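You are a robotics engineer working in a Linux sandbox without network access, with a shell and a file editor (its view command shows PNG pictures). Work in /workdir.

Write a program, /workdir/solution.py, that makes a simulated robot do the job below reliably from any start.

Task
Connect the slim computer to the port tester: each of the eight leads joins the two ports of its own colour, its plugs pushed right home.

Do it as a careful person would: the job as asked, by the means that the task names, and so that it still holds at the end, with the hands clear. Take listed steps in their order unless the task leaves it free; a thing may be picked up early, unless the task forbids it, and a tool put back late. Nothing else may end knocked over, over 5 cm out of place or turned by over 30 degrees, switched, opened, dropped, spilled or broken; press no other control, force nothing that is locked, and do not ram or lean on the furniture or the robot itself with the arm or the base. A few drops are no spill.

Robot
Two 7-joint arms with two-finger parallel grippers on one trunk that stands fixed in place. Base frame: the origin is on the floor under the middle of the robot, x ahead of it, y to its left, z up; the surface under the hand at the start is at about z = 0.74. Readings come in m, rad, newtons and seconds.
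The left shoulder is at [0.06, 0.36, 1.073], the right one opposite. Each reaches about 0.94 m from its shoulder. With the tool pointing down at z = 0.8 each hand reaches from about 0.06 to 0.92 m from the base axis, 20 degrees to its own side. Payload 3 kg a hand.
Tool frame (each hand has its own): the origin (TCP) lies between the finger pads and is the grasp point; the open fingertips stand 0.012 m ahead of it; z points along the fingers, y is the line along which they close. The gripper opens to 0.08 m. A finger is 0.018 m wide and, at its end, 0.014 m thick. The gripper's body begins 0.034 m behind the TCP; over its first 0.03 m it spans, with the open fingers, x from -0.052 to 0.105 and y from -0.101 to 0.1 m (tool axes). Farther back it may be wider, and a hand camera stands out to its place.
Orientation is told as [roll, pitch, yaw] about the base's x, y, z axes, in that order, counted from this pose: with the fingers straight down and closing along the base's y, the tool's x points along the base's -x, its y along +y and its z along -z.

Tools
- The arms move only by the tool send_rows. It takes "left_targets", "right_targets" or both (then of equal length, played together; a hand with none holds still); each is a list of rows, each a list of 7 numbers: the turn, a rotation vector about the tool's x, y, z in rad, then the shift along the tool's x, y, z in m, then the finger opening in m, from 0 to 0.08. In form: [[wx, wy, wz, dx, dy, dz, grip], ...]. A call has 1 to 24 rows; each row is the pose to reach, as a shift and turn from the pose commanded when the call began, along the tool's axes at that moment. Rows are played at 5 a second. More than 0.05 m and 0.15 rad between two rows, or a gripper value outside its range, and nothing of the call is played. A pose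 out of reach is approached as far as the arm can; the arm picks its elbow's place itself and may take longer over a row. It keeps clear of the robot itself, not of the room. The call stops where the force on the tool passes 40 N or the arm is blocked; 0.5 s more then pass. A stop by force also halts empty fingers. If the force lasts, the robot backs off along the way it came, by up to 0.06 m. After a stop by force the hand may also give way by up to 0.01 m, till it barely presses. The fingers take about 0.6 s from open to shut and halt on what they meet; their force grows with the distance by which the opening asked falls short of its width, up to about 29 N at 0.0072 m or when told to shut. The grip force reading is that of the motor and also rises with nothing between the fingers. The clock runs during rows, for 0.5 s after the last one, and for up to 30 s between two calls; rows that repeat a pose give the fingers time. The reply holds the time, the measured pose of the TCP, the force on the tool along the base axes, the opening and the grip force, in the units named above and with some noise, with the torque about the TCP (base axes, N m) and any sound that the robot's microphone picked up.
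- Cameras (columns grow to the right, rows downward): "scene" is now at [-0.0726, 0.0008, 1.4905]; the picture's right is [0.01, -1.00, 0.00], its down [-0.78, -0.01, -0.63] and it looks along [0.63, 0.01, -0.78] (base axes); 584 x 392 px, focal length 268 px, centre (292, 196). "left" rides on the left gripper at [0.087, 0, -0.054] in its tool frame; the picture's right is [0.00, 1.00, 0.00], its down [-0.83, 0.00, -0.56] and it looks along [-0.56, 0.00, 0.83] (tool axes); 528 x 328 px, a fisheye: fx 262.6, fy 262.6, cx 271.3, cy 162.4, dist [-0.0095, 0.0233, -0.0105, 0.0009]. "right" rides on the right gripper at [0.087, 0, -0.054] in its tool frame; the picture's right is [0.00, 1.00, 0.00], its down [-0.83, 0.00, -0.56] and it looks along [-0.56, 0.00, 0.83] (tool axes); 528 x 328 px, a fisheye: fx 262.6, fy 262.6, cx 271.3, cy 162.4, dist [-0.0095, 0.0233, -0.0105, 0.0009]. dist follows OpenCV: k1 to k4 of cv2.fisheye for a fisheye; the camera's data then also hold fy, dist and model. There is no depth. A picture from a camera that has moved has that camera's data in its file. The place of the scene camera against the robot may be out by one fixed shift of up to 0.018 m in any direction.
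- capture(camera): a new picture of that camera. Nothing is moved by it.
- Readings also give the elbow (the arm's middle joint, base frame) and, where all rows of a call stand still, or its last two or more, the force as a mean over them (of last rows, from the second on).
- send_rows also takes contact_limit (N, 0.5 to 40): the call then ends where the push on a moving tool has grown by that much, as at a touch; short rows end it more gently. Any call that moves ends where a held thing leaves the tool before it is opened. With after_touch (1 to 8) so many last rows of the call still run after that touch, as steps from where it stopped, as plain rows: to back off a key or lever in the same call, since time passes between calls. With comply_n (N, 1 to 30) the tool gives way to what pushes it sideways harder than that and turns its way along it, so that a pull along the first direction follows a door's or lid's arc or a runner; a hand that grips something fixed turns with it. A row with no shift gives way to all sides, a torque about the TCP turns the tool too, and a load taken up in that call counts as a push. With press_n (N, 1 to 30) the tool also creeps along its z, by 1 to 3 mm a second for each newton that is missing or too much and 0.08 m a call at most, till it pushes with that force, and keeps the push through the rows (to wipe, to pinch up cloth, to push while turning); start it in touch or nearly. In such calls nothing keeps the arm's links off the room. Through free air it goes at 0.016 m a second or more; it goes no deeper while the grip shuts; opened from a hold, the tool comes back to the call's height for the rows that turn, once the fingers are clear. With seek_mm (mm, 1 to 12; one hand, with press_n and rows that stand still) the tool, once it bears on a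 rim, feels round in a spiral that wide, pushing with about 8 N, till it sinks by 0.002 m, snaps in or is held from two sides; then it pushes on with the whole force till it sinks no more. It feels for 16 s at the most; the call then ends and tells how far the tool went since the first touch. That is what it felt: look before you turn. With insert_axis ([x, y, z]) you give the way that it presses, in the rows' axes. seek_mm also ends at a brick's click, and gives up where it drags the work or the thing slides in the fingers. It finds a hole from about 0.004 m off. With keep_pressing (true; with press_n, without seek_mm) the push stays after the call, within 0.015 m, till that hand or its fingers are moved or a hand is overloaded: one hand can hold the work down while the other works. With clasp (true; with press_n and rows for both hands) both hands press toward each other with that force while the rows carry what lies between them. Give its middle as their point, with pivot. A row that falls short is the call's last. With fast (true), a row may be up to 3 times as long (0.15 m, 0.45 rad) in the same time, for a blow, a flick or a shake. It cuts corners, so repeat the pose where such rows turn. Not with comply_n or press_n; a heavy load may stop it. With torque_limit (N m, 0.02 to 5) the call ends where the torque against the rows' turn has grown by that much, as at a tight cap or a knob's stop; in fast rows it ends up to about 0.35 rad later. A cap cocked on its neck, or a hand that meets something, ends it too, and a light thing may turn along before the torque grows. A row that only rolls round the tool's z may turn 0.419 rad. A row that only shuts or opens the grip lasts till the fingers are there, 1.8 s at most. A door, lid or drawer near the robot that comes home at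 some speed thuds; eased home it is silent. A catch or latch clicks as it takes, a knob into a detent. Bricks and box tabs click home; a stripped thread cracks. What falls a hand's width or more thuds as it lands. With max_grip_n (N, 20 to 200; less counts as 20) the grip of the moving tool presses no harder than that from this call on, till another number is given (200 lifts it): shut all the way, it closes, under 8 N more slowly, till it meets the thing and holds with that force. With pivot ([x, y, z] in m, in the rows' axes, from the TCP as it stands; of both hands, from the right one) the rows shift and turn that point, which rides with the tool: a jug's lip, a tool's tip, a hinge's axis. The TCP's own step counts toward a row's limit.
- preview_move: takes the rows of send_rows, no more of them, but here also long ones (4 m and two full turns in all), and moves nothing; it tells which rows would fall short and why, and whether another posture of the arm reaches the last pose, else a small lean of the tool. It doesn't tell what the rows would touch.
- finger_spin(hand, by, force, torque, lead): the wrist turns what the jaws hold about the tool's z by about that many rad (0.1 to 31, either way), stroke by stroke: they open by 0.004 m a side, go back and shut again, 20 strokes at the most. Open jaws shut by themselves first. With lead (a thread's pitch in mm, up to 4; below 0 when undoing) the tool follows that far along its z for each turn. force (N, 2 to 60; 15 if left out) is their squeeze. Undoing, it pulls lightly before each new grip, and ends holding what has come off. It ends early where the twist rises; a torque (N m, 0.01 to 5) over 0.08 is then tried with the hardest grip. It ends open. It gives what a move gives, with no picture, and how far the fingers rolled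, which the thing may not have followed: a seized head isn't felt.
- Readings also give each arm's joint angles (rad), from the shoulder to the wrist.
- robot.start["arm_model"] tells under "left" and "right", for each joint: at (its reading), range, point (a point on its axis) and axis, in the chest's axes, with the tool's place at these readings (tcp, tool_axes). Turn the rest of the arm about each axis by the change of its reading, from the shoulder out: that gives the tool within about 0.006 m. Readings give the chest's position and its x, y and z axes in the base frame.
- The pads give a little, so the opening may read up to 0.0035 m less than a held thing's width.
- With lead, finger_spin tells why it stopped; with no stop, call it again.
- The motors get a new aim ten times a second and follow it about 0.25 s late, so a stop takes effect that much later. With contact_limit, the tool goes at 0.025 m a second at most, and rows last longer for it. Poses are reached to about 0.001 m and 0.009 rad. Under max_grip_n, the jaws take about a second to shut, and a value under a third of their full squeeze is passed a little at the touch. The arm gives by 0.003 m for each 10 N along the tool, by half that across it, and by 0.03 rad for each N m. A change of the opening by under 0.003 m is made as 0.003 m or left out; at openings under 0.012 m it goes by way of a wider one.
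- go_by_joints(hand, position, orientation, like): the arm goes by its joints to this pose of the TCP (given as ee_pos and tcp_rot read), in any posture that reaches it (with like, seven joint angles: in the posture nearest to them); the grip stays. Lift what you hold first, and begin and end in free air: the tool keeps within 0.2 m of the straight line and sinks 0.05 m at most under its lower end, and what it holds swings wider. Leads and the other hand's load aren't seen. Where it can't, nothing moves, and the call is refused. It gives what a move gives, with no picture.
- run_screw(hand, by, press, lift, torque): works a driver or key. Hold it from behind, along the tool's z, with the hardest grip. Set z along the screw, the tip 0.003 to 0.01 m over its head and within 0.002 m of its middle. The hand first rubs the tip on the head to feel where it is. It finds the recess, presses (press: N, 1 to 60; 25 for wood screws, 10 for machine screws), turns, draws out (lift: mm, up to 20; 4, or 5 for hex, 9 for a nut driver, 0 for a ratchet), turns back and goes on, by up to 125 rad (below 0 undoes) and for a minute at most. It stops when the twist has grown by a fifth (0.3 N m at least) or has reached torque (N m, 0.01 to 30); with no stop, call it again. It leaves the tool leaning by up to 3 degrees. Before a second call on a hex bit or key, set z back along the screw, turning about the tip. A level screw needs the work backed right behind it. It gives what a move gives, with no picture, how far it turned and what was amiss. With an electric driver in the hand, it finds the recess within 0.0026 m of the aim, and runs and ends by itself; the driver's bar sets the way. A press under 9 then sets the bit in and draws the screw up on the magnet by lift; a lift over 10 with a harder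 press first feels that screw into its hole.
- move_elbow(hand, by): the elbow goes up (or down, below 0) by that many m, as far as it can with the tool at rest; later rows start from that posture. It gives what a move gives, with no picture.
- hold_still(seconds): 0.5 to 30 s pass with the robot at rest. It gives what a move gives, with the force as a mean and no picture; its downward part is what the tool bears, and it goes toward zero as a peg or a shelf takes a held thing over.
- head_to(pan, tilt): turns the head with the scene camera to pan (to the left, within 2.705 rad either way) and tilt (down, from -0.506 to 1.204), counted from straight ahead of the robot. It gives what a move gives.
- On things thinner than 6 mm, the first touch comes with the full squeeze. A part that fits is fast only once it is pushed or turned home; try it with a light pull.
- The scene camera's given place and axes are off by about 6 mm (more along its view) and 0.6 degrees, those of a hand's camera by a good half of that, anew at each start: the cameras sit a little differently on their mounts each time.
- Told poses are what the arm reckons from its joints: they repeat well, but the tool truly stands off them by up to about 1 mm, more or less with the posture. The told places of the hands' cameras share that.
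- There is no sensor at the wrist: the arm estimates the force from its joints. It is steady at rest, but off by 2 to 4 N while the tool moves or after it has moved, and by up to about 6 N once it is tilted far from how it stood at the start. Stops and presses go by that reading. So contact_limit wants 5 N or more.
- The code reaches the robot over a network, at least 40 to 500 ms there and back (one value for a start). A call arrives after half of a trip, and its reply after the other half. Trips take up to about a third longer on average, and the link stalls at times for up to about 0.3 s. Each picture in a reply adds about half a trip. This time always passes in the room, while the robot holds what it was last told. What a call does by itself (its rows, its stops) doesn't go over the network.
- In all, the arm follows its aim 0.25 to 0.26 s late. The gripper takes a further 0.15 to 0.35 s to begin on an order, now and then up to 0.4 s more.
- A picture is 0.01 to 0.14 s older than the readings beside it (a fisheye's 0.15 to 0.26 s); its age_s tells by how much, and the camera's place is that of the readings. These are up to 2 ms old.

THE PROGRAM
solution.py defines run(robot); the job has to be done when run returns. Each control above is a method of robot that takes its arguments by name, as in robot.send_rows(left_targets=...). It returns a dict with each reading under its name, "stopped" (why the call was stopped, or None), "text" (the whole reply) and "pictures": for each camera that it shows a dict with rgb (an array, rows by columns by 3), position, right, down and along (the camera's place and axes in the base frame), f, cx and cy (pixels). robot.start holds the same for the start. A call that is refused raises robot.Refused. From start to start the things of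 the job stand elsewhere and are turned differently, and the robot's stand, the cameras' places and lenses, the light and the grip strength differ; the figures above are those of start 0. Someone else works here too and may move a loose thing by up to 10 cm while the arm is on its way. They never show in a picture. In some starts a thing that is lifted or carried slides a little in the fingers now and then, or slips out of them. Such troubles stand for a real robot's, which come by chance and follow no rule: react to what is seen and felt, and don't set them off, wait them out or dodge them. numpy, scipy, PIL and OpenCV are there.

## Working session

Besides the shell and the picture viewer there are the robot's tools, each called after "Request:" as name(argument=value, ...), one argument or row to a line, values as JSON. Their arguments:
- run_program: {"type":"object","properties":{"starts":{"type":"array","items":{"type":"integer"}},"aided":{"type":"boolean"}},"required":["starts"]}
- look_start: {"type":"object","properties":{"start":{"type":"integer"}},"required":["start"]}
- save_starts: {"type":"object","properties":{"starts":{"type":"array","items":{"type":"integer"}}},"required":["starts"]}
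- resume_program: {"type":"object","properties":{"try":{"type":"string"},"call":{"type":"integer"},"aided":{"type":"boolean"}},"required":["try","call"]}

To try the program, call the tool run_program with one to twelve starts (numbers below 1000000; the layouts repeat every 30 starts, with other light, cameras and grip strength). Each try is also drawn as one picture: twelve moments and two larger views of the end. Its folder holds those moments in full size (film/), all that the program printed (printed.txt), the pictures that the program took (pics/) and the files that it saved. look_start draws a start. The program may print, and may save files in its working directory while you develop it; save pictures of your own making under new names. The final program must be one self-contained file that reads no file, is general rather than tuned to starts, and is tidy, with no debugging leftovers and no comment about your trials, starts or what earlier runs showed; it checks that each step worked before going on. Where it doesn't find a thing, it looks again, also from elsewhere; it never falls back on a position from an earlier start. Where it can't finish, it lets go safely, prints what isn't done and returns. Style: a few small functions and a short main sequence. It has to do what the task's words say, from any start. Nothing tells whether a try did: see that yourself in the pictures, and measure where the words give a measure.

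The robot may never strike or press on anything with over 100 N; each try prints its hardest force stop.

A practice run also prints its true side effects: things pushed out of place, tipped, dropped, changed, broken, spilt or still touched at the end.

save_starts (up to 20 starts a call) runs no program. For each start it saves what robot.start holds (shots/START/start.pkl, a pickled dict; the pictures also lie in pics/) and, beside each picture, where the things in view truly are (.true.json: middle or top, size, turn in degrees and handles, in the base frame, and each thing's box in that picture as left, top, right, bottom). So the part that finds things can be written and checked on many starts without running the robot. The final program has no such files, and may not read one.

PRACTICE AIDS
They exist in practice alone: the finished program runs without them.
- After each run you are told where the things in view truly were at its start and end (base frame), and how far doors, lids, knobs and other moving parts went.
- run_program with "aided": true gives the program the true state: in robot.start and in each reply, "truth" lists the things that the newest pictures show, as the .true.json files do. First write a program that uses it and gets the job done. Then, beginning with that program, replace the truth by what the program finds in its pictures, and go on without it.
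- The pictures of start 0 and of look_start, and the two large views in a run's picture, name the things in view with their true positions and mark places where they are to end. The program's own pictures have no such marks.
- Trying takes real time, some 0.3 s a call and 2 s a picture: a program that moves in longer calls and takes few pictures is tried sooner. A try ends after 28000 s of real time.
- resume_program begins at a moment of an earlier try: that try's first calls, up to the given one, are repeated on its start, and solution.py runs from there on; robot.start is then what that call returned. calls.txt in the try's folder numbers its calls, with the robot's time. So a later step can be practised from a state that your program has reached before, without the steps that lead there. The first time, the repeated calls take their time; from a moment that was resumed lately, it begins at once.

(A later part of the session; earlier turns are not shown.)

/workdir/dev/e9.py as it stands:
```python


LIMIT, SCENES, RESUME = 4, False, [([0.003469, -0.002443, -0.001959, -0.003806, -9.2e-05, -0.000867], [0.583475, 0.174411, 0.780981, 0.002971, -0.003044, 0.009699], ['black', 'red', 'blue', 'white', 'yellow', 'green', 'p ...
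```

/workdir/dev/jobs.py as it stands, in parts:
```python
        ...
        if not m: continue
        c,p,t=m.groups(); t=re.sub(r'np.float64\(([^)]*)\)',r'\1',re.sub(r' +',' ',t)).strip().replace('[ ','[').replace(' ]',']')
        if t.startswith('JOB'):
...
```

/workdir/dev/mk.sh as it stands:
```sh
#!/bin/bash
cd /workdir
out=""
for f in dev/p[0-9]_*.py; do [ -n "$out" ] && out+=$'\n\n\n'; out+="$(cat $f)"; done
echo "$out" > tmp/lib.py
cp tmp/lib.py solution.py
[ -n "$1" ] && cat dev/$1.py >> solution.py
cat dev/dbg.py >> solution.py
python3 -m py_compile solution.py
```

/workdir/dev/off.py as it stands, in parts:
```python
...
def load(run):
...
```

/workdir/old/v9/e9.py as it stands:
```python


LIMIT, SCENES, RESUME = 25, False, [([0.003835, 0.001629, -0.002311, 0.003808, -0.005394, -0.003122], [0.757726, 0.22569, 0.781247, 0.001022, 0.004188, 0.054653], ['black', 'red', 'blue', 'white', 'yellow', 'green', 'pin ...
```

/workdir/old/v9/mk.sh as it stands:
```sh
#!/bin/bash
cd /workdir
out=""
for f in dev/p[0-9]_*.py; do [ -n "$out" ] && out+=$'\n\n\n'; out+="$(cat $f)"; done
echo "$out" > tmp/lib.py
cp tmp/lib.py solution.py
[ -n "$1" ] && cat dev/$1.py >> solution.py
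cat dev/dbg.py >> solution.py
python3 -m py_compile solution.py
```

View /workdir/tmp/a.png

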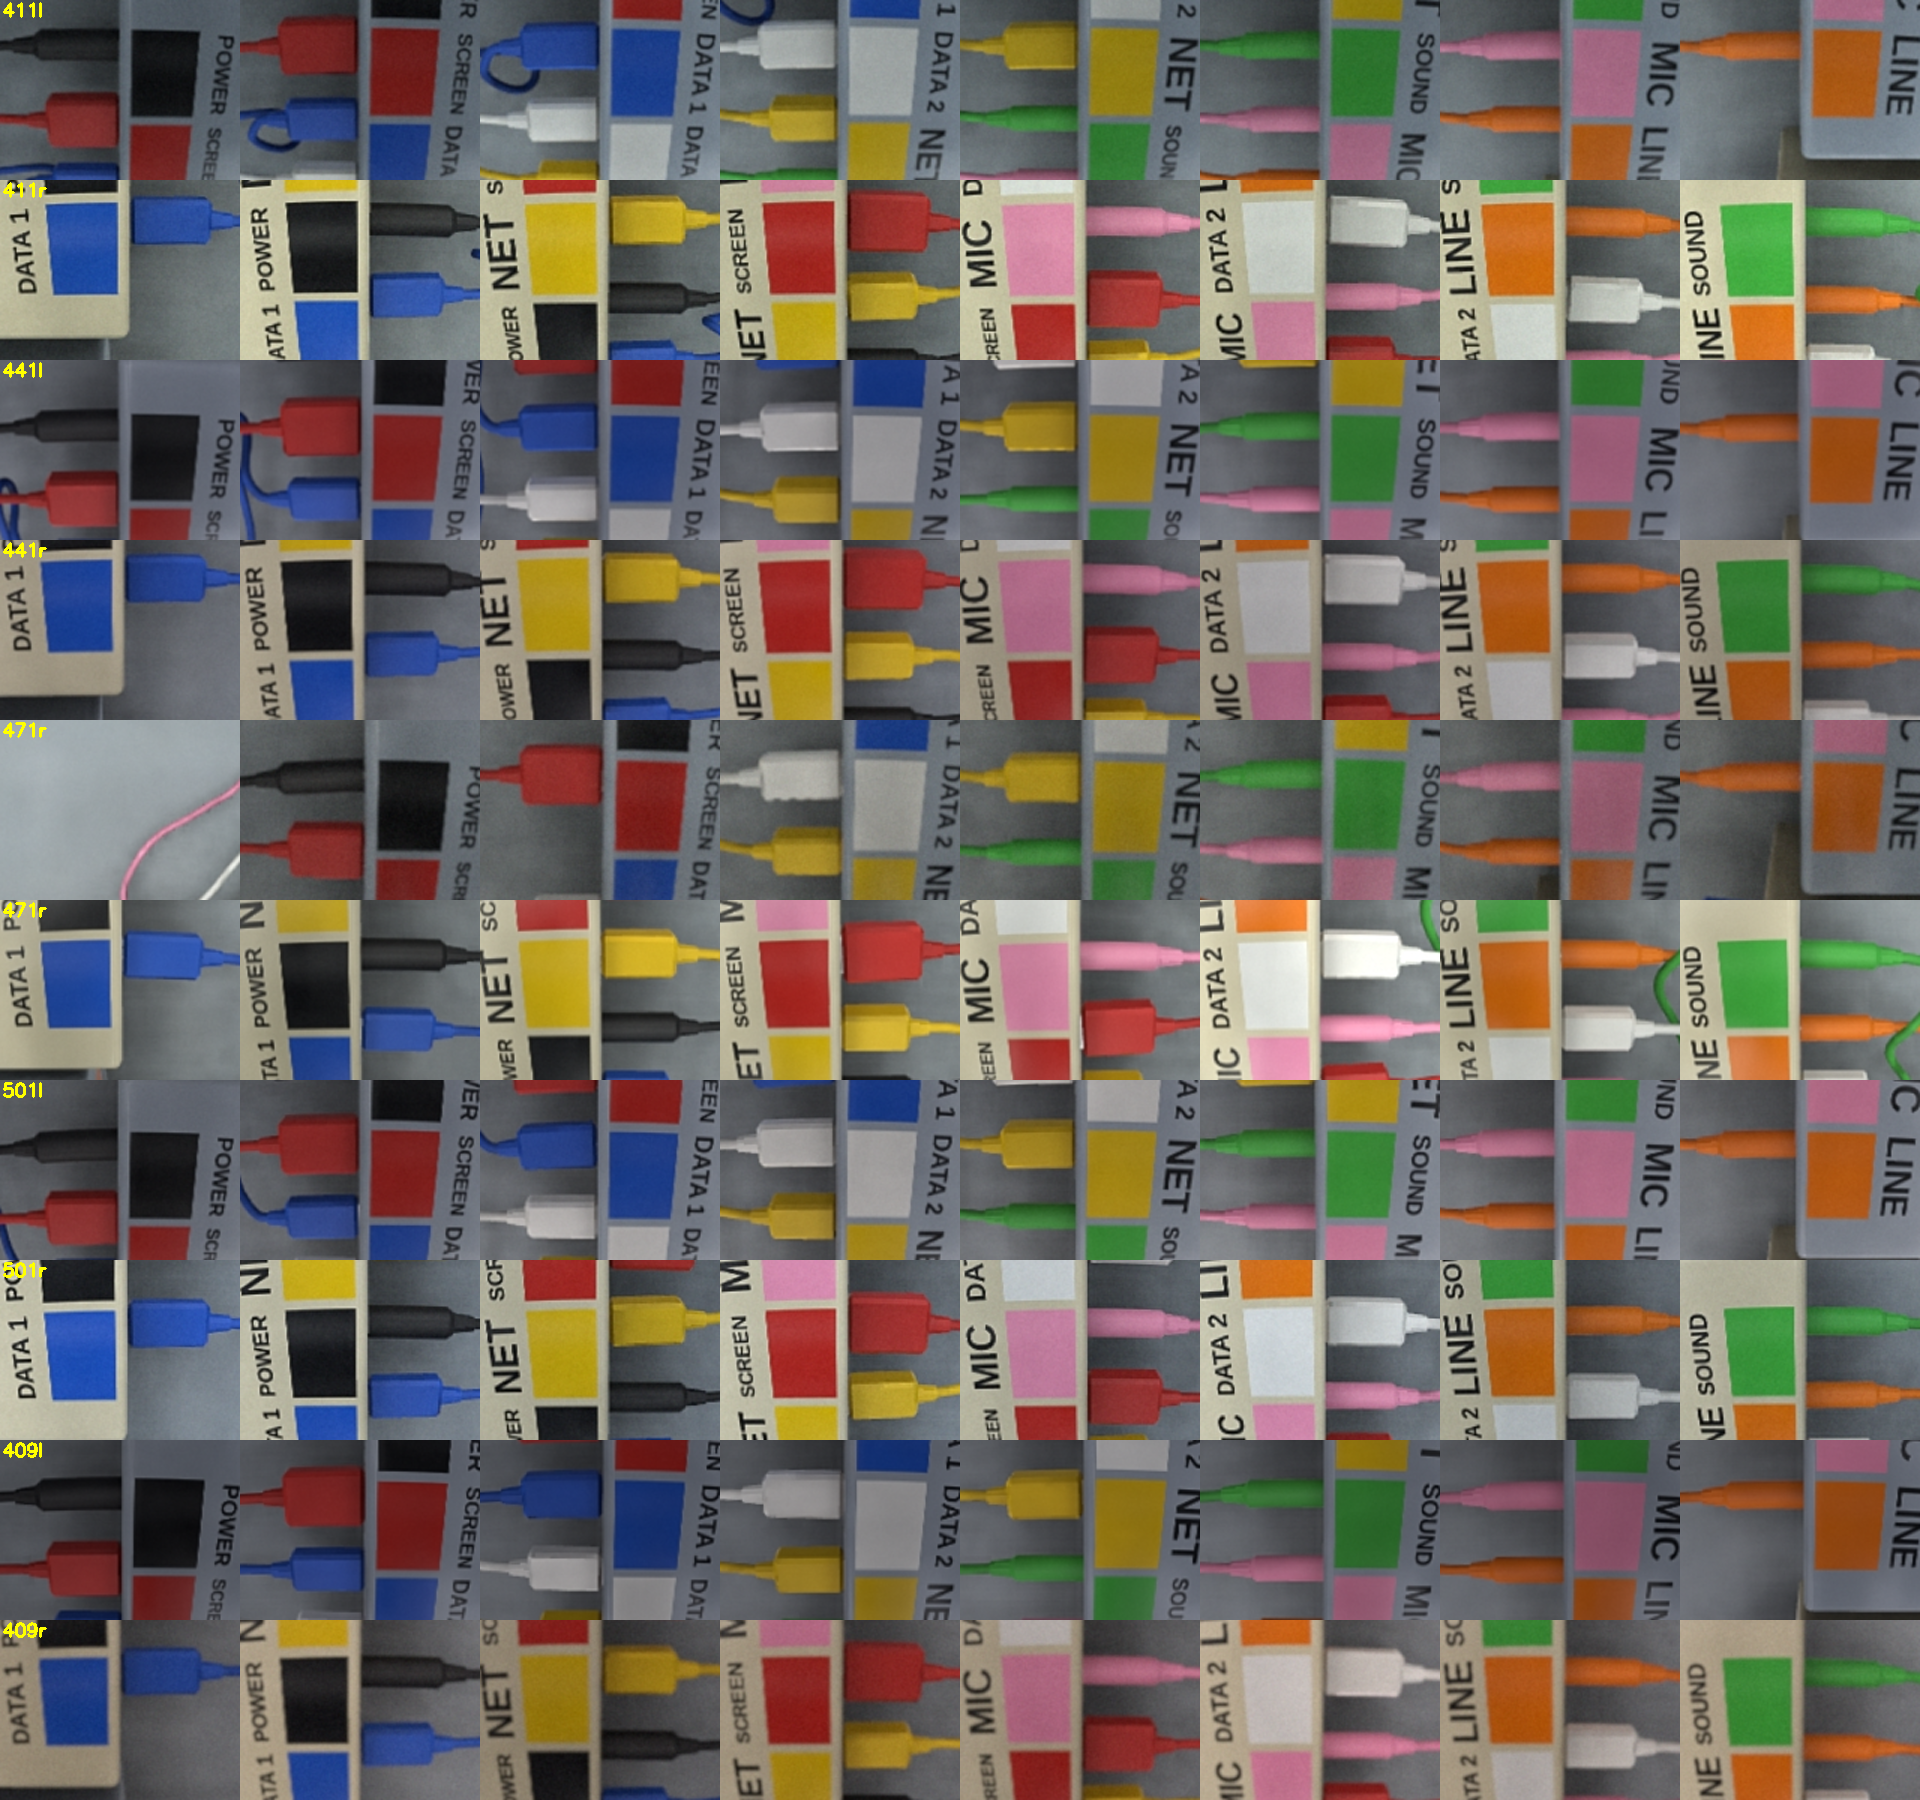

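View /workdir/tmp/b.png

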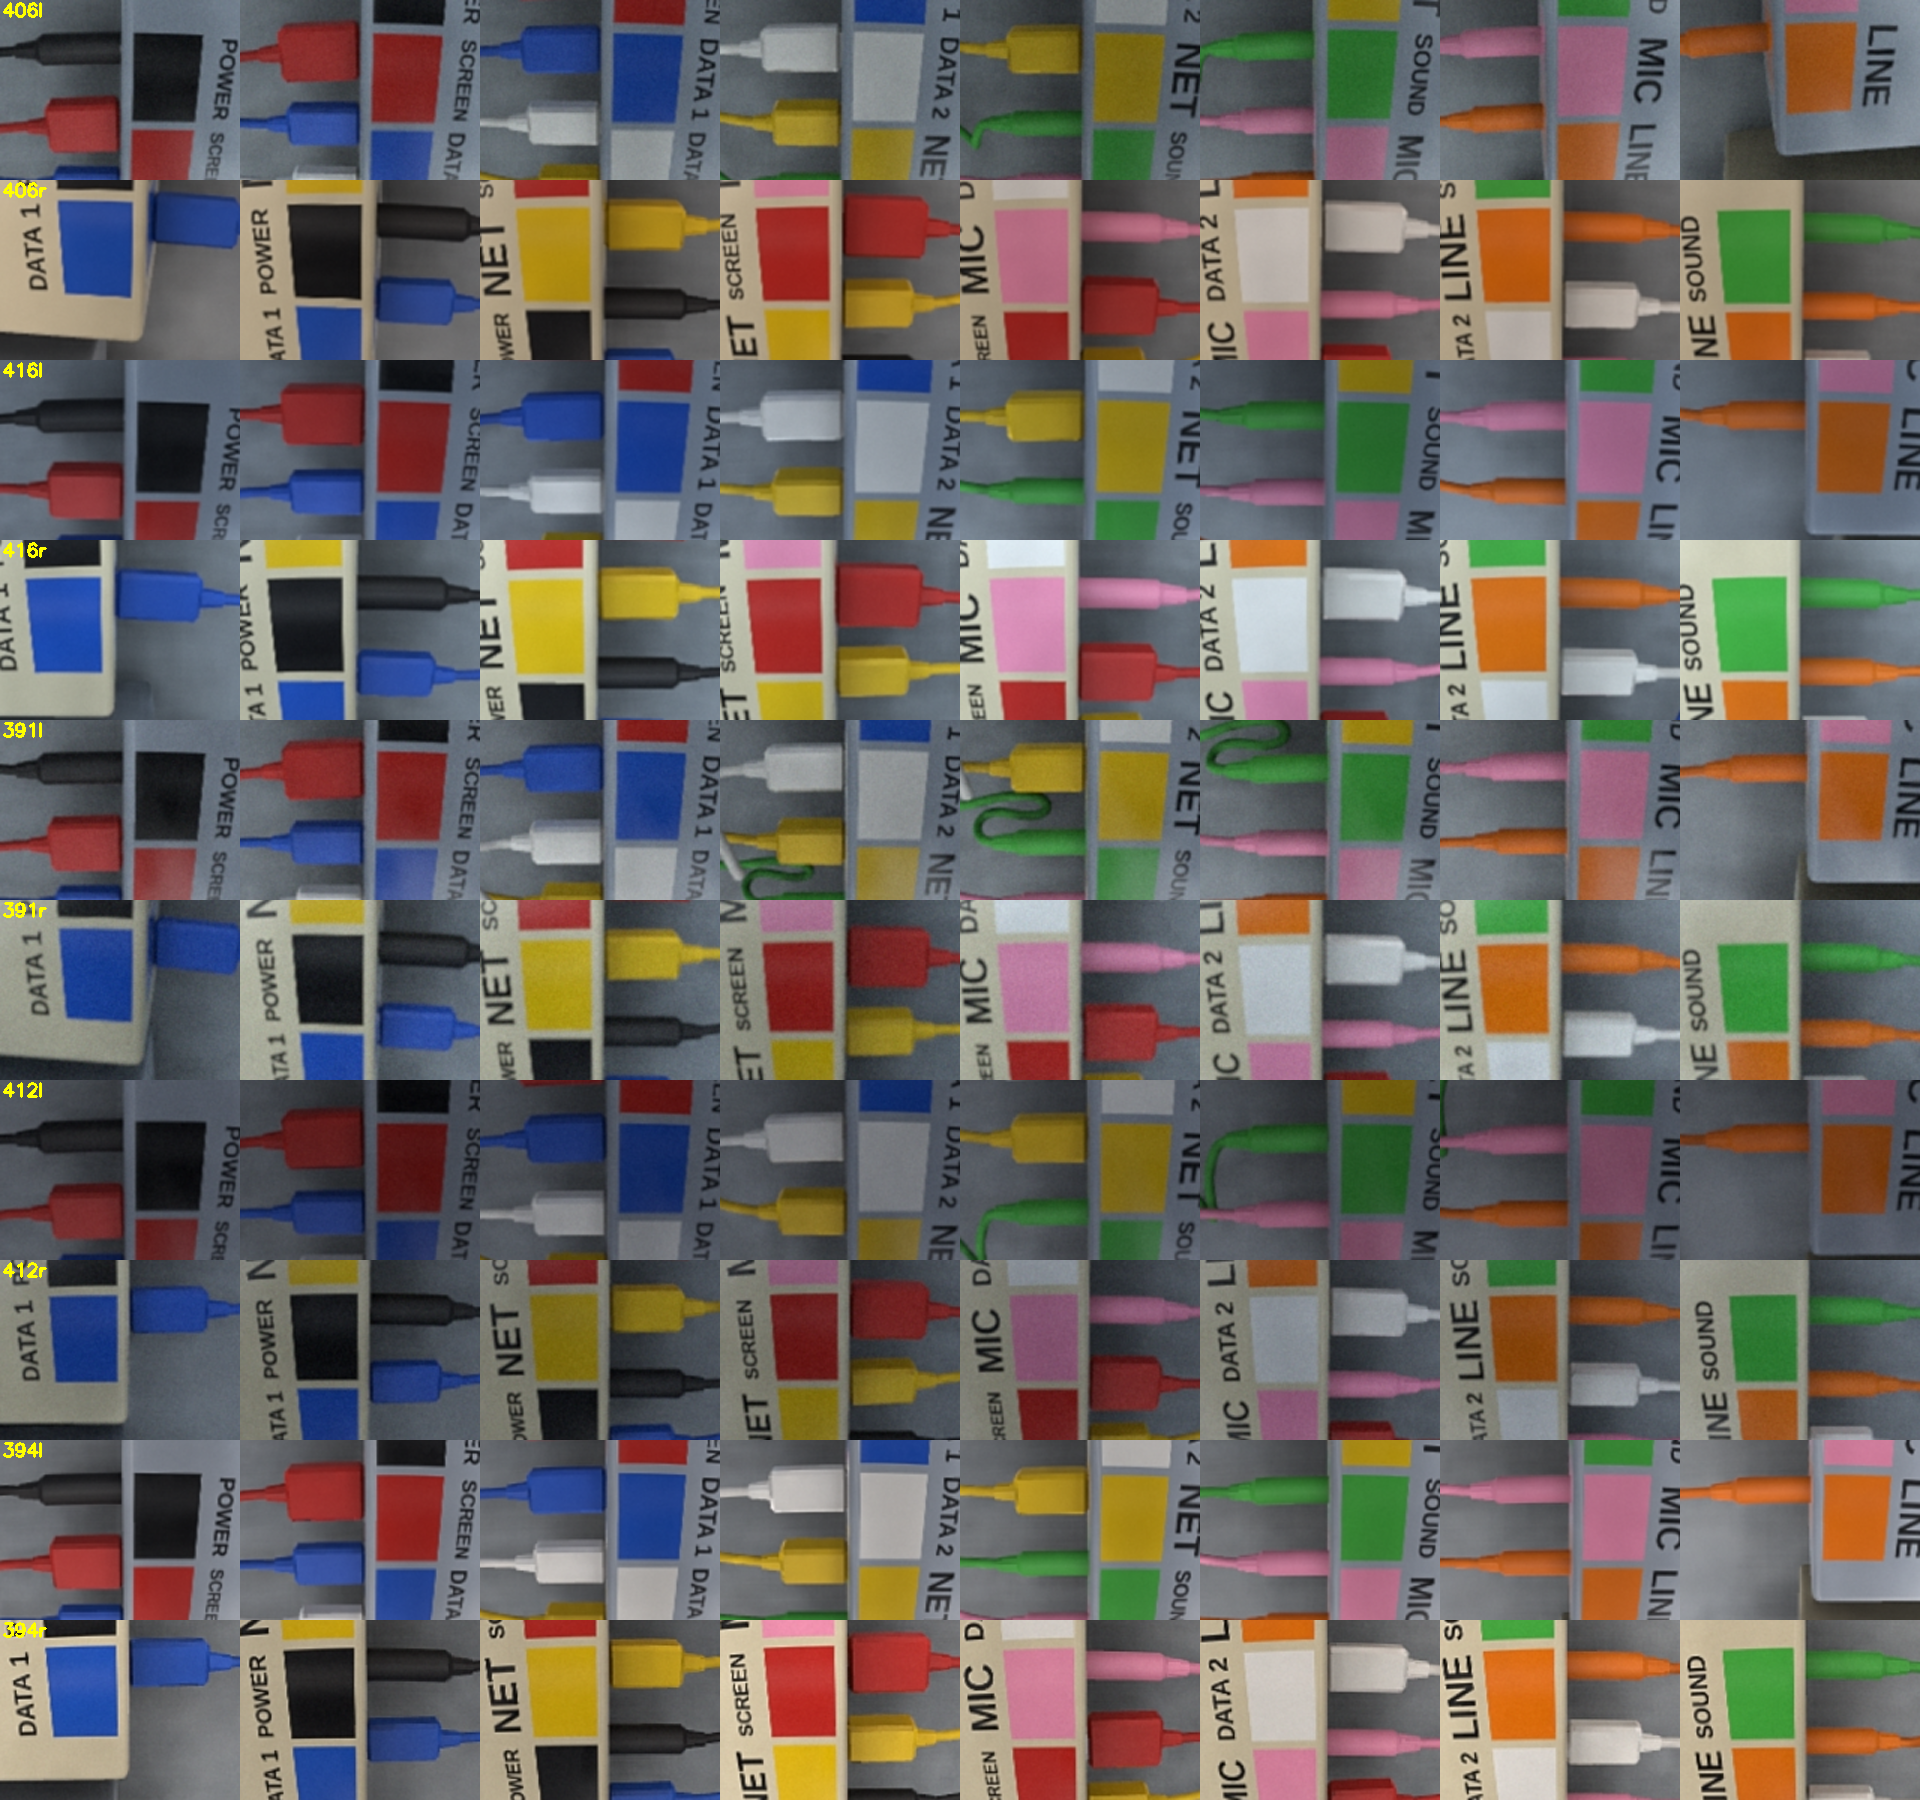

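```bash
cd /workdir; grep -v -E "\] +(box|overlap|joints|push |end (black|red|white|yellow|green|pink|orange)|covered)|CHECKPOINT|seat " runs/059_start471/log.txt | awk -F'[][ ]' '$2>560' | cut -c1-230 | sed 's/np.float64//g' | head -190
```

```text
[562 t=1175 p156] down [-0.  -0.6  0.  -4.  -2.  -3.7] [-0.7 -1.2  0.6] [-0.391  0.374  0.152  2.705 -0.693  0.091  1.747]
[563 t=1177 p156] took right green 0.0086 [ 0.021  -0.0084 -0.     -0.007 ] [-0.5 -0.5  0.6]
[568 t=1194 p157]    edge -0.5 0.045 0.03
[580 t=1209 p157]    reply: heard: snap
[582 t=1212 p157] pushed left green (0, 0) 0.4 {'snap'}
[584 t=1215 p157]    off [-0.5  1.  -1.7]
[591 t=1250 p158]    edge -0.5 -0.058 0.02
[604 t=1266 p158]    reply: heard: snap
[606 t=1268 p158] pushed right green (0, 0) 1.3 {'snap'}
[608 t=1271 p158]    off [-0.9 -0.5  0.1]
[623 t=1300 p166]   end blue left 1.08 [-0.171  0.326  1.09 ] insert 0.21
[623 t=1300 p166]   end blue right 1.48 [-0.23  -0.222 -1.623] insert 0.0
[624 t=1306 p166] JOB left pink insert 0.0
[628 t=1311 p168] fit pink 0.79 [0.4611 0.1205 0.7445] [-0.      0.0099  1.5693] 0.0 [-0.5 -0.3]
[628 t=1311 p168] WAY ('insert', (0.0), (0.01), array([-0.021 ,  0.0085,  0.    ]))
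[632 t=1318 p168] down [-0.1  0.1  0.2  4.   3.  -3.3] [-0.3  1.6  0.4] [ 0.894  0.506 -0.243  2.402  0.463  0.274  1.799]
[633 t=1320 p168] took left pink 0.0086 [ 0.0211 -0.0087 -0.004  -0.003 ] [-0.3  1.5  0.7]
[634 t=1322 p168] JOB right pink insert 0.0
[638 t=1328 p170] fit pink 0.81 [ 0.4719 -0.5105  0.7448] [-0.      0.0024 -1.5553] 0.7 [-0.2 -0.1]
[638 t=1328 p170] WAY ('insert', (0.0), (0.01), array([-0.021 ,  0.0085,  0.    ]))
[641 t=1334 p170] down [-0.   0.4  0.  -2.  -0.   2.3] [-0.8  0.6  0.7] [-0.773  0.466  0.333  2.524 -0.703  0.229  1.77 ]
[642 t=1336 p170] took right pink 0.0086 [ 0.021  -0.0085  0.002   0.    ] [-1.   0.4  0.4]
[647 t=1356 p171]    edge -1.0 0.062 0.05
[659 t=1370 p171]    reply: heard: snap
[662 t=1374 p171] pushed left pink (0, 0) 0.9 {'snap'}
[664 t=1378 p171]    off [ 0.9  1.4 -1.1]
[671 t=1414 p172]    edge -2.5 -0.051 0.02
[677 t=1422 p172] pushed right pink (0, 0) -14.0 set()
[683 t=1428 p173] pushed right pink (0, 0.0015) -14.0 set()
[700 t=1448 p174] pushed right pink (0, -0.0015) -2.4 set()
[713 t=1460 p175]    reply: heard: snap
[715 t=1462 p175] pushed right pink (0.0015, 0) 2.7 {'snap'}
[717 t=1466 p175]    off [ 0.  -0.8  0.7]
[732 t=1497 p183]   end blue left 1.09 [-0.172  0.326  1.09 ] insert 0.21
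[732 t=1497 p183]   end blue right 1.48 [-0.231 -0.222 -1.713] insert 0.0
[734 t=1507 p183] JOB left blue insert 0.21
[738 t=1512 p185] fit blue 0.86 [0.4977 0.2457 0.744 ] [-0.0121  0.102   1.0161] 1.0 [-0.5  2.4]
[738 t=1512 p185] WAY ('insert', (0.23), (0.006), array([-0.0388,  0.013 ,  0.    ]))
[742 t=1519 p185] down [-0.3 -0.7  0.4 -5.   0.  -0.1] [-0.4  1.8 -0.7] [-0.091  0.461  0.312  2.505 -0.618  0.234  1.813]
[745 t=1523 p185]    relief 0.005
[748 t=1528 p185]    relief 0.005
[748 t=1528 p185] took left blue 0.005 [ 0.0374 -0.0142 -0.0071  0.102 ] [-1.8  0.  -0.5]
[749 t=1530 p185] JOB right blue insert 0.0
[753 t=1536 p187] fit blue 0.89 [ 0.4381 -0.3027  0.7442] [-0.0036  0.0084 -1.6411] 0.9 [-0.3 -0.1]
[753 t=1536 p187] WAY ('insert', (0.0), (0.016), array([-0.023,  0.009,  0.   ]))
[756 t=1542 p187] down [ 0.3 -0.1  0.5  1.   3.  -1.9] [ 0.3 -0.5  0. ] [ 0.162  0.368  0.024  2.705 -0.084  0.066  1.909]
[757 t=1544 p187] took right blue 0.0151 [ 0.0226 -0.0095 -0.001  -0.003 ] [-0.6  0.3 -0.2]
[762 t=1557 p188]    edge 0.4 -0.0 0.07
[764 t=1562 p188]    reply: stopped in row 1 (left hand): the held thing left the tool; the commanded pose is now the measured one
[769 t=1578 p189]    edge -1.1 -0.001 0.01
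[779 t=1590 p189]    reply: heard: snap
[782 t=1594 p189] pushed right blue (0, 0) 2.4 {'snap'}
[784 t=1597 p189]    off [-0.3 -0.7 -0.4]
[797 t=1647 p193]   end blue left 1.22 [-0.026  0.16   0.57 ] comb 11.12
[798 t=1652 p193] JOB left blue comb 11.12
[802 t=1659 p193]    reply: stopped in row 7 (left hand): the force on the tool changed by as much as was asked; the commanded pose now lies on the row's line, as far along as the tool got
[802 t=1659 p193] rake down [ 0.3 -0.9  5.9  2.7 -3.   3.3] [-1.1  0.8  0.5] 0.077
[804 t=1664 p194]    reply: heard: pop
[822 t=1706 p203]   end blue left 0.85 [-0.094  0.145  0.23 ] insert 4.86
[858 t=1754 p222]   end blue left 0.84 [-0.094  0.145  0.23 ] tug 2.98
[860 t=1762 p222] JOB left blue tug 2.98
[862 t=1769 p222]    reply: stopped in row 12 (left hand): the force on the tool changed by as much as was asked; the commanded pose now lies on the row's line, as far along as the tool got
[863 t=1771 p222] tug 0.0 [ 0.3  2.   3.1  5.  -5.   6.4] [ 0.4811  0.0576  0.753   0.      0.     -0.8934] [0.508  0.2494 0.74   0.     0.     1.5708] -0.1
[881 t=1811 p232]   end blue left 0.82 [-0.089  0.145  0.2  ] move 4.02
[882 t=1817 p232] JOB left yellow tug 2.66
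[885 t=1825 p232] tug 0.0032 [ 0.6 -0.3 -0.4 -2.   5.  -0. ] [0.5916 0.055  0.753  0.     0.     0.037 ] [0.4931 0.1895 0.74   0.     0.     1.5708] -0.06
[903 t=1879 p238]   end blue left 1.26 [-0.099  0.136 -0.113] tug 3.46
[904 t=1884 p238] JOB left blue tug 3.46
[906 t=1891 p238]    reply: stopped in row 12 (left hand): the force on the tool changed by as much as was asked; the commanded pose now lies on the row's line, as far along as the tool got
[907 t=1893 p238] tug 0.0029 [ 1.6 -0.9  3.3 -5.  -0.   1.8] [ 0.5155  0.0725  0.753   0.      0.     -0.9828] [0.6229 0.2793 0.74   0.     0.     1.5708] -0.06
[914 t=1919 p239]    reply: stopped in row 7 (left hand): the force on the tool changed by as much as was asked; the commanded pose now lies on the row's line, as far along as the tool got
[914 t=1919 p239] TAUT left [0.517 0.071 0.796] [ 0.623  0.221  0.771 -0.003  0.003  1.578] [-0.6  2.  -0.6]
[916 t=1921 p240]    reply: stopped in row 3 (left hand): the force on the tool passed its limit at 40 N (the readings are from after the stop); the commanded pose is now the measured one
[934 t=1959 p249]   end blue left 1.09 [0.024 0.308 0.77 ] NO WAY
[935 t=1965 p249] JOB left yellow insert 0.8
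[939 t=1969 p251] fit yellow 0.87 [0.4749 0.1773 0.7465] [-0.0234  0.1702  0.7283] 2.0 [-0.   4.4]
[939 t=1969 p251] WAY ('insert', (0.8), (0.015), array([-0.0207,  0.0106,  0.    ]))
[943 t=1976 p251] down [-0.9  0.5  1.1  2.   0.   2.7] [-0.3 -0.2  0. ] [-0.035  0.473  0.368  2.491 -0.684  0.265  1.695]
[944 t=1978 p251] took left yellow 0.014 [ 0.0209 -0.0113 -0.0254  0.1702] [-0.8  0.   0. ]
[949 t=1992 p252]    edge 0.2 -0.004 0.01
[960 t=2006 p252]    reply: heard: snap
[962 t=2008 p252] pushed left yellow (0, 0) -1.1 {'snap'}
[964 t=2012 p252]    off [-1.1  1.8 -2.4]
[979 t=2050 p260]   end blue left 1.07 [0.024 0.308 0.77 ] NO WAY
[980 t=2056 p260] JOB left black insert 1.21
[984 t=2061 p262] fit black 0.87 [0.3946 0.1524 0.7444] [ 0.0001 -0.0058  1.7182] 0.0 [-1.6 -1.8]
[984 t=2061 p262] WAY ('insert', (1.21), (0.006), array([-0.041,  0.01 ,  0.   ]))
[988 t=2069 p262] down [-0.1  0.6  0.5  5.  -2.   4.8] [ 0.2  1.  -0.2] [-1.286 -0.826  2.147  2.471  1.393  0.681  1.424]
[991 t=2073 p262]    relief 0.0058
[991 t=2073 p262] took left black 0.0058 [ 0.0395 -0.0106 -0.005   0.002 ] [ 0.  -0.4 -2. ]
[992 t=2075 p262] JOB right black insert 0.0
[996 t=2080 p264] fit black 0.84 [ 0.3947 -0.4804  0.7456] [ 0.      0.0006 -1.5725] 0.9 [-0.4 -0.4]
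[996 t=2080 p264] WAY ('insert', (0.0), (0.012), array([-0.025 ,  0.0075,  0.    ]))
[1000 t=2088 p264] down [ 0.  -0.1 -0.2 -2.  -0.   3.5] [-1.4 -0.2  0.2] [-0.504  0.346  0.061  2.773 -0.696  0.033  1.819]
[1001 t=2089 p264] took right black 0.0108 [ 0.025  -0.0073  0.002   0.    ] [-1.   0.   0.5]
[1006 t=2106 p265]    edge -1.3 0.109 0.02
[1015 t=2117 p265]    reply: heard: snap
[1017 t=2120 p265] pushed left black (0, 0) -0.6 {'snap'}
[1019 t=2123 p265]    off [-1.1 -0.1 -2.8]
[1025 t=2153 p266]    edge -1.1 -0.088 0.08
[1036 t=2167 p266]    reply: heard: snap
[1039 t=2170 p266] pushed right black (0, 0) 2.3 {'snap'}
[1041 t=2174 p266]    off [ 1.  -0.2  0.7]
[1056 t=2208 p274]   end blue left 1.07 [0.024 0.308 0.8  ] NO WAY
[1057 t=2213 p274] JOB left white insert 0.21
[1061 t=2218 p276] fit white 0.82 [0.3756 0.2897 0.7453] [0.0489 0.0325 1.6506] 0.0 [0.8 1.7]
[1061 t=2218 p276] WAY ('insert', (0.21), (0.006), array([-0.039,  0.009,  0.   ]))
[1065 t=2225 p276] down [-0.2  0.   0.  -4.   0.  -0.6] [-0.4  0.  -1.1] [-1.353 -0.836  2.079  2.693  1.627  0.705  0.918]
[1068 t=2230 p276]    relief 0.0058
[1068 t=2230 p276] took left white 0.0058 [ 0.0375 -0.009   0.004  -0.    ] [ 0.4 -1.1 -1.4]
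[1069 t=2232 p276] JOB right white insert 0.0
[1073 t=2237 p278] fit white 0.82 [ 0.4065 -0.3314  0.7459] [ 0.0929  0.0131 -1.704 ] 0.4 [1.4 1.7]
[1073 t=2237 p278] WAY ('insert', (0.0), (0.016), array([-0.023,  0.009,  0.   ]))
[1076 t=2244 p278] down [ 0.6  0.5 -0.1 -0.   2.   0. ] [-0.9 -0.3  1. ] [ 0.11   0.337  0.009  2.803 -0.098  0.002  1.918]
[1077 t=2246 p278] took right white 0.0151 [ 0.0224 -0.0093  0.     -0.002 ] [-0.9 -0.7  1.3]
[1082 t=2263 p279]    edge -0.8 -0.019 0.05
[1091 t=2275 p279]    reply: heard: snap
[1093 t=2277 p279] pushed left white (0, 0) 0.2 {'snap'}
[1095 t=2280 p279]    off [ 0.  -0.8 -2.5]
[1101 t=2311 p280]    edge -0.5 -0.018 0.02
[1110 t=2323 p280]    reply: heard: snap
[1113 t=2326 p280] pushed right white (0, 0) 1.3 {'snap'}
[1115 t=2329 p280]    off [-0.7 -1.2  0.1]
[1130 t=2359 p288]   end blue left 1.08 [0.024 0.308 0.77 ] NO WAY
[1163 t=2402 p303] Not plugged right home on the left: blue
```

View /workdir/runs/059_start471/film.png

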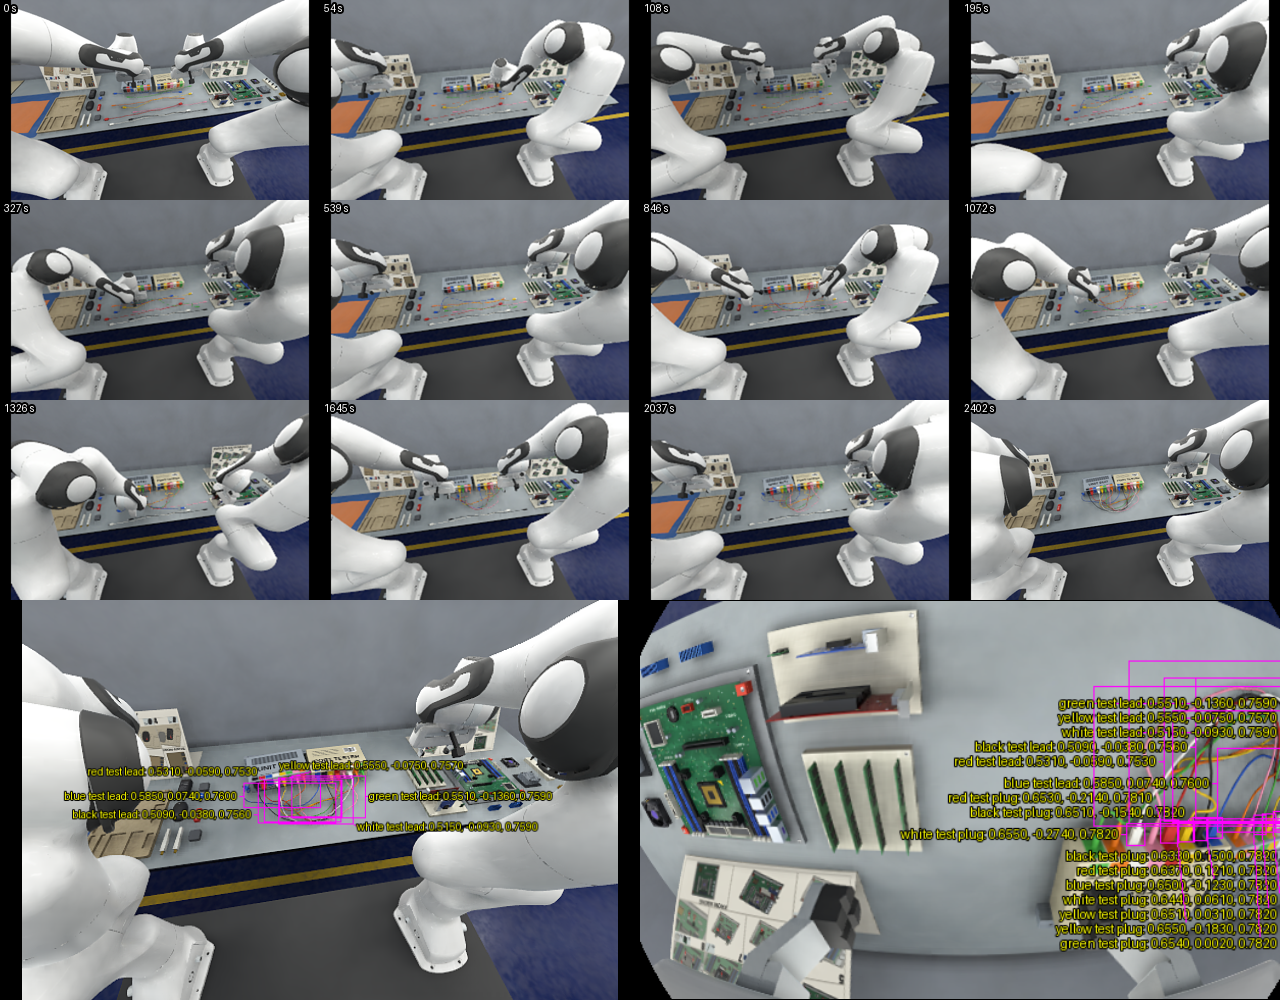

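```bash
cd /workdir; python3 - <<'E'
import pickle,cv2,numpy as np
P=pickle.load(open('runs/059_start471/pics.pkl','rb'))
ims=[]
for i in (183,184,187,191,193,194,238,239,240,243,280,282):
    im=np.ascontiguousarray(P[str(i)]['rgb'][...,::-1]); cv2.putText(im,str(i),(3,14),0,.5,(0,255,255),1); ims.append(im)
cv2.imwrite('tmp/a.png',np.vstack([np.hstack(ims[i:i+4]) for i in range(0,12,4)]))
s=cv2.imread('runs/059_start471/s288.jpg'); s2=cv2.imread('runs/059_start471/s238.jpg'); cv2.imwrite('tmp/b.png',np.vstack([s2,s]))
E
grep CHECKPOINT runs/059_start471/log.txt | tail -9 | cut -c1-700; cat dev/res.sh
```

```text
[720 t=1484 p175] CHECKPOINT 720 [([-0.000567, -0.000832, 0.001941, 0.004538, -0.002497, -0.003336], [0.668505, 0.06761, 0.780884, -0.005524, 0.001367, 0.037589], ['black', 'red', 'blue', 'white', 'yellow', 'green', 'pink', 'orange'], ['green', 'orange', 'pink', 'red', 'yellow']), ([0.000218, -0.000486, -0.001104, -0.002966, -0.000621, 0.002721], [0.666141, -0.228814, 0.781958, 0.0036, 0.003129, 0.033018], ['blue', 'black', 'yellow', 'red', 'pink', 'white', 'orange', 'green'], ['green', 'orange', 'pink', 'red', 'yellow'])]
[791 t=1642 p189] CHECKPOINT 791 [([-0.000567, -0.000832, 0.001941, 0.004538, -0.002497, -0.003336], [0.669269, 0.067569, 0.781082, -0.004962, 0.003086, 0.039695], ['black', 'red', 'blue', 'white', 'yellow', 'green', 'pink', 'orange'], ['green', 'orange', 'pink', 'red', 'yellow']), ([0.000218, -0.000486, -0.001104, -0.002966, -0.000621, 0.002721], [0.665918, -0.228672, 0.78128, 0.004512, 0.002796, 0.034967], ['blue', 'black', 'yellow', 'red', 'pink', 'white', 'orange', 'green'], ['blue', 'green', 'orange', 'pink', 'red', 'yellow'])]
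[810 t=1694 p195] CHECKPOINT 810 [([-0.000567, -0.000832, 0.001941, 0.004538, -0.002497, -0.003336], [0.669352, 0.066903, 0.780993, -0.008028, 0.003431, 0.038625], ['black', 'red', 'blue', 'white', 'yellow', 'green', 'pink', 'orange'], ['green', 'orange', 'pink', 'red', 'yellow']), ([0.000218, -0.000486, -0.001104, -0.002966, -0.000621, 0.002721], [0.666759, -0.228519, 0.782307, 0.002627, 0.002235, 0.026964], ['blue', 'black', 'yellow', 'red', 'pink', 'white', 'orange', 'green'], ['blue', 'green', 'orange', 'pink', 'red', 'yellow'])]
[869 t=1799 p224] CHECKPOINT 869 [([-0.000567, -0.000832, 0.001941, 0.004538, -0.002497, -0.003336], [0.669269, 0.067109, 0.781165, -0.006997, 0.004119, 0.038758], ['black', 'red', 'blue', 'white', 'yellow', 'green', 'pink', 'orange'], ['green', 'orange', 'pink', 'red']), ([0.000218, -0.000486, -0.001104, -0.002966, -0.000621, 0.002721], [0.666683, -0.228357, 0.782129, 0.003214, 0.000893, 0.027479], ['blue', 'black', 'yellow', 'red', 'pink', 'white', 'orange', 'green'], ['blue', 'green', 'orange', 'pink', 'red', 'yellow'])]
[897 t=1874 p234] CHECKPOINT 897 [([-0.000567, -0.000832, 0.001941, 0.004538, -0.002497, -0.003336], [0.669415, 0.067326, 0.781224, -0.006107, 0.004493, 0.039682], ['black', 'red', 'blue', 'white', 'yellow', 'green', 'pink', 'orange'], ['green', 'orange', 'pink', 'red']), ([0.000218, -0.000486, -0.001104, -0.002966, -0.000621, 0.002721], [0.666821, -0.228423, 0.782055, 0.002843, 0.000894, 0.027088], ['blue', 'black', 'yellow', 'red', 'pink', 'white', 'orange', 'green'], ['blue', 'green', 'orange', 'pink', 'red', 'yellow'])]
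[922 t=1946 p241] CHECKPOINT 922 [([-0.000567, -0.000832, 0.001941, 0.004538, -0.002497, -0.003336], [0.669268, 0.067177, 0.781157, -0.006398, 0.005662, 0.039266], ['black', 'red', 'blue', 'white', 'yellow', 'green', 'pink', 'orange'], ['green', 'orange', 'pink', 'red']), ([0.000218, -0.000486, -0.001104, -0.002966, -0.000621, 0.002721], [0.666586, -0.228543, 0.782115, 0.003059, 0.001171, 0.027218], ['blue', 'black', 'yellow', 'red', 'pink', 'white', 'orange', 'green'], ['blue', 'green', 'orange', 'pink', 'red', 'yellow'])]
[967 t=2038 p252] CHECKPOINT 967 [([-0.000567, -0.000832, 0.001941, 0.004538, -0.002497, -0.003336], [0.659317, 0.0466, 0.780931, -0.00523, 0.005111, 0.126942], ['black', 'red', 'blue', 'white', 'yellow', 'green', 'pink', 'orange'], ['green', 'orange', 'pink', 'red', 'yellow']), ([0.000218, -0.000486, -0.001104, -0.002966, -0.000621, 0.002721], [0.666769, -0.228175, 0.782192, 0.00336, 0.000602, 0.027739], ['blue', 'black', 'yellow', 'red', 'pink', 'white', 'orange', 'green'], ['blue', 'green', 'orange', 'pink', 'red', 'yellow'])]
[1044 t=2195 p266] CHECKPOINT 1044 [([-0.000567, -0.000832, 0.001941, 0.004538, -0.002497, -0.003336], [0.659763, 0.046785, 0.781692, -0.00435, 0.005712, 0.126979], ['black', 'red', 'blue', 'white', 'yellow', 'green', 'pink', 'orange'], ['black', 'green', 'orange', 'pink', 'red', 'yellow']), ([0.000218, -0.000486, -0.001104, -0.002966, -0.000621, 0.002721], [0.666622, -0.228256, 0.781435, 0.00568, 0.001221, 0.03172], ['blue', 'black', 'yellow', 'red', 'pink', 'white', 'orange', 'green'], ['black', 'blue', 'green', 'orange', 'pink', 'red', 'yellow'])]
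[1118 t=2347 p280] CHECKPOINT 1118 [([-0.000567, -0.000832, 0.001941, 0.004538, -0.002497, -0.003336], [0.66006, 0.047113, 0.781309, -0.003965, 0.005625, 0.121852], ['black', 'red', 'blue', 'white', 'yellow', 'green', 'pink', 'orange'], ['black', 'green', 'orange', 'pink', 'red', 'white', 'yellow']), ([0.000218, -0.000486, -0.001104, -0.002966, -0.000621, 0.002721], [0.666944, -0.228177, 0.781817, 0.004038, 0.001322, 0.027336], ['blue', 'black', 'yellow', 'red', 'pink', 'white', 'orange', 'green'], ['black', 'blue', 'green', 'orange', 'pink', 'red', 'white', 'yellow'])]
#!/bin/bash
# res.sh RUN CALL LIMIT : build for resuming at a checkpoint
cd /workdir
R=$(grep "CHECKPOINT $2 " runs/$1/log.txt | sed "s/.*CHECKPOINT $2 //")
[ -z "$R" ] && { echo no such checkpoint; exit 1; }
printf "\n\nLIMIT, SCENES, RESUME = $3, False, %s\n" "$R" > dev/e9.py
dev/mk.sh e9
```

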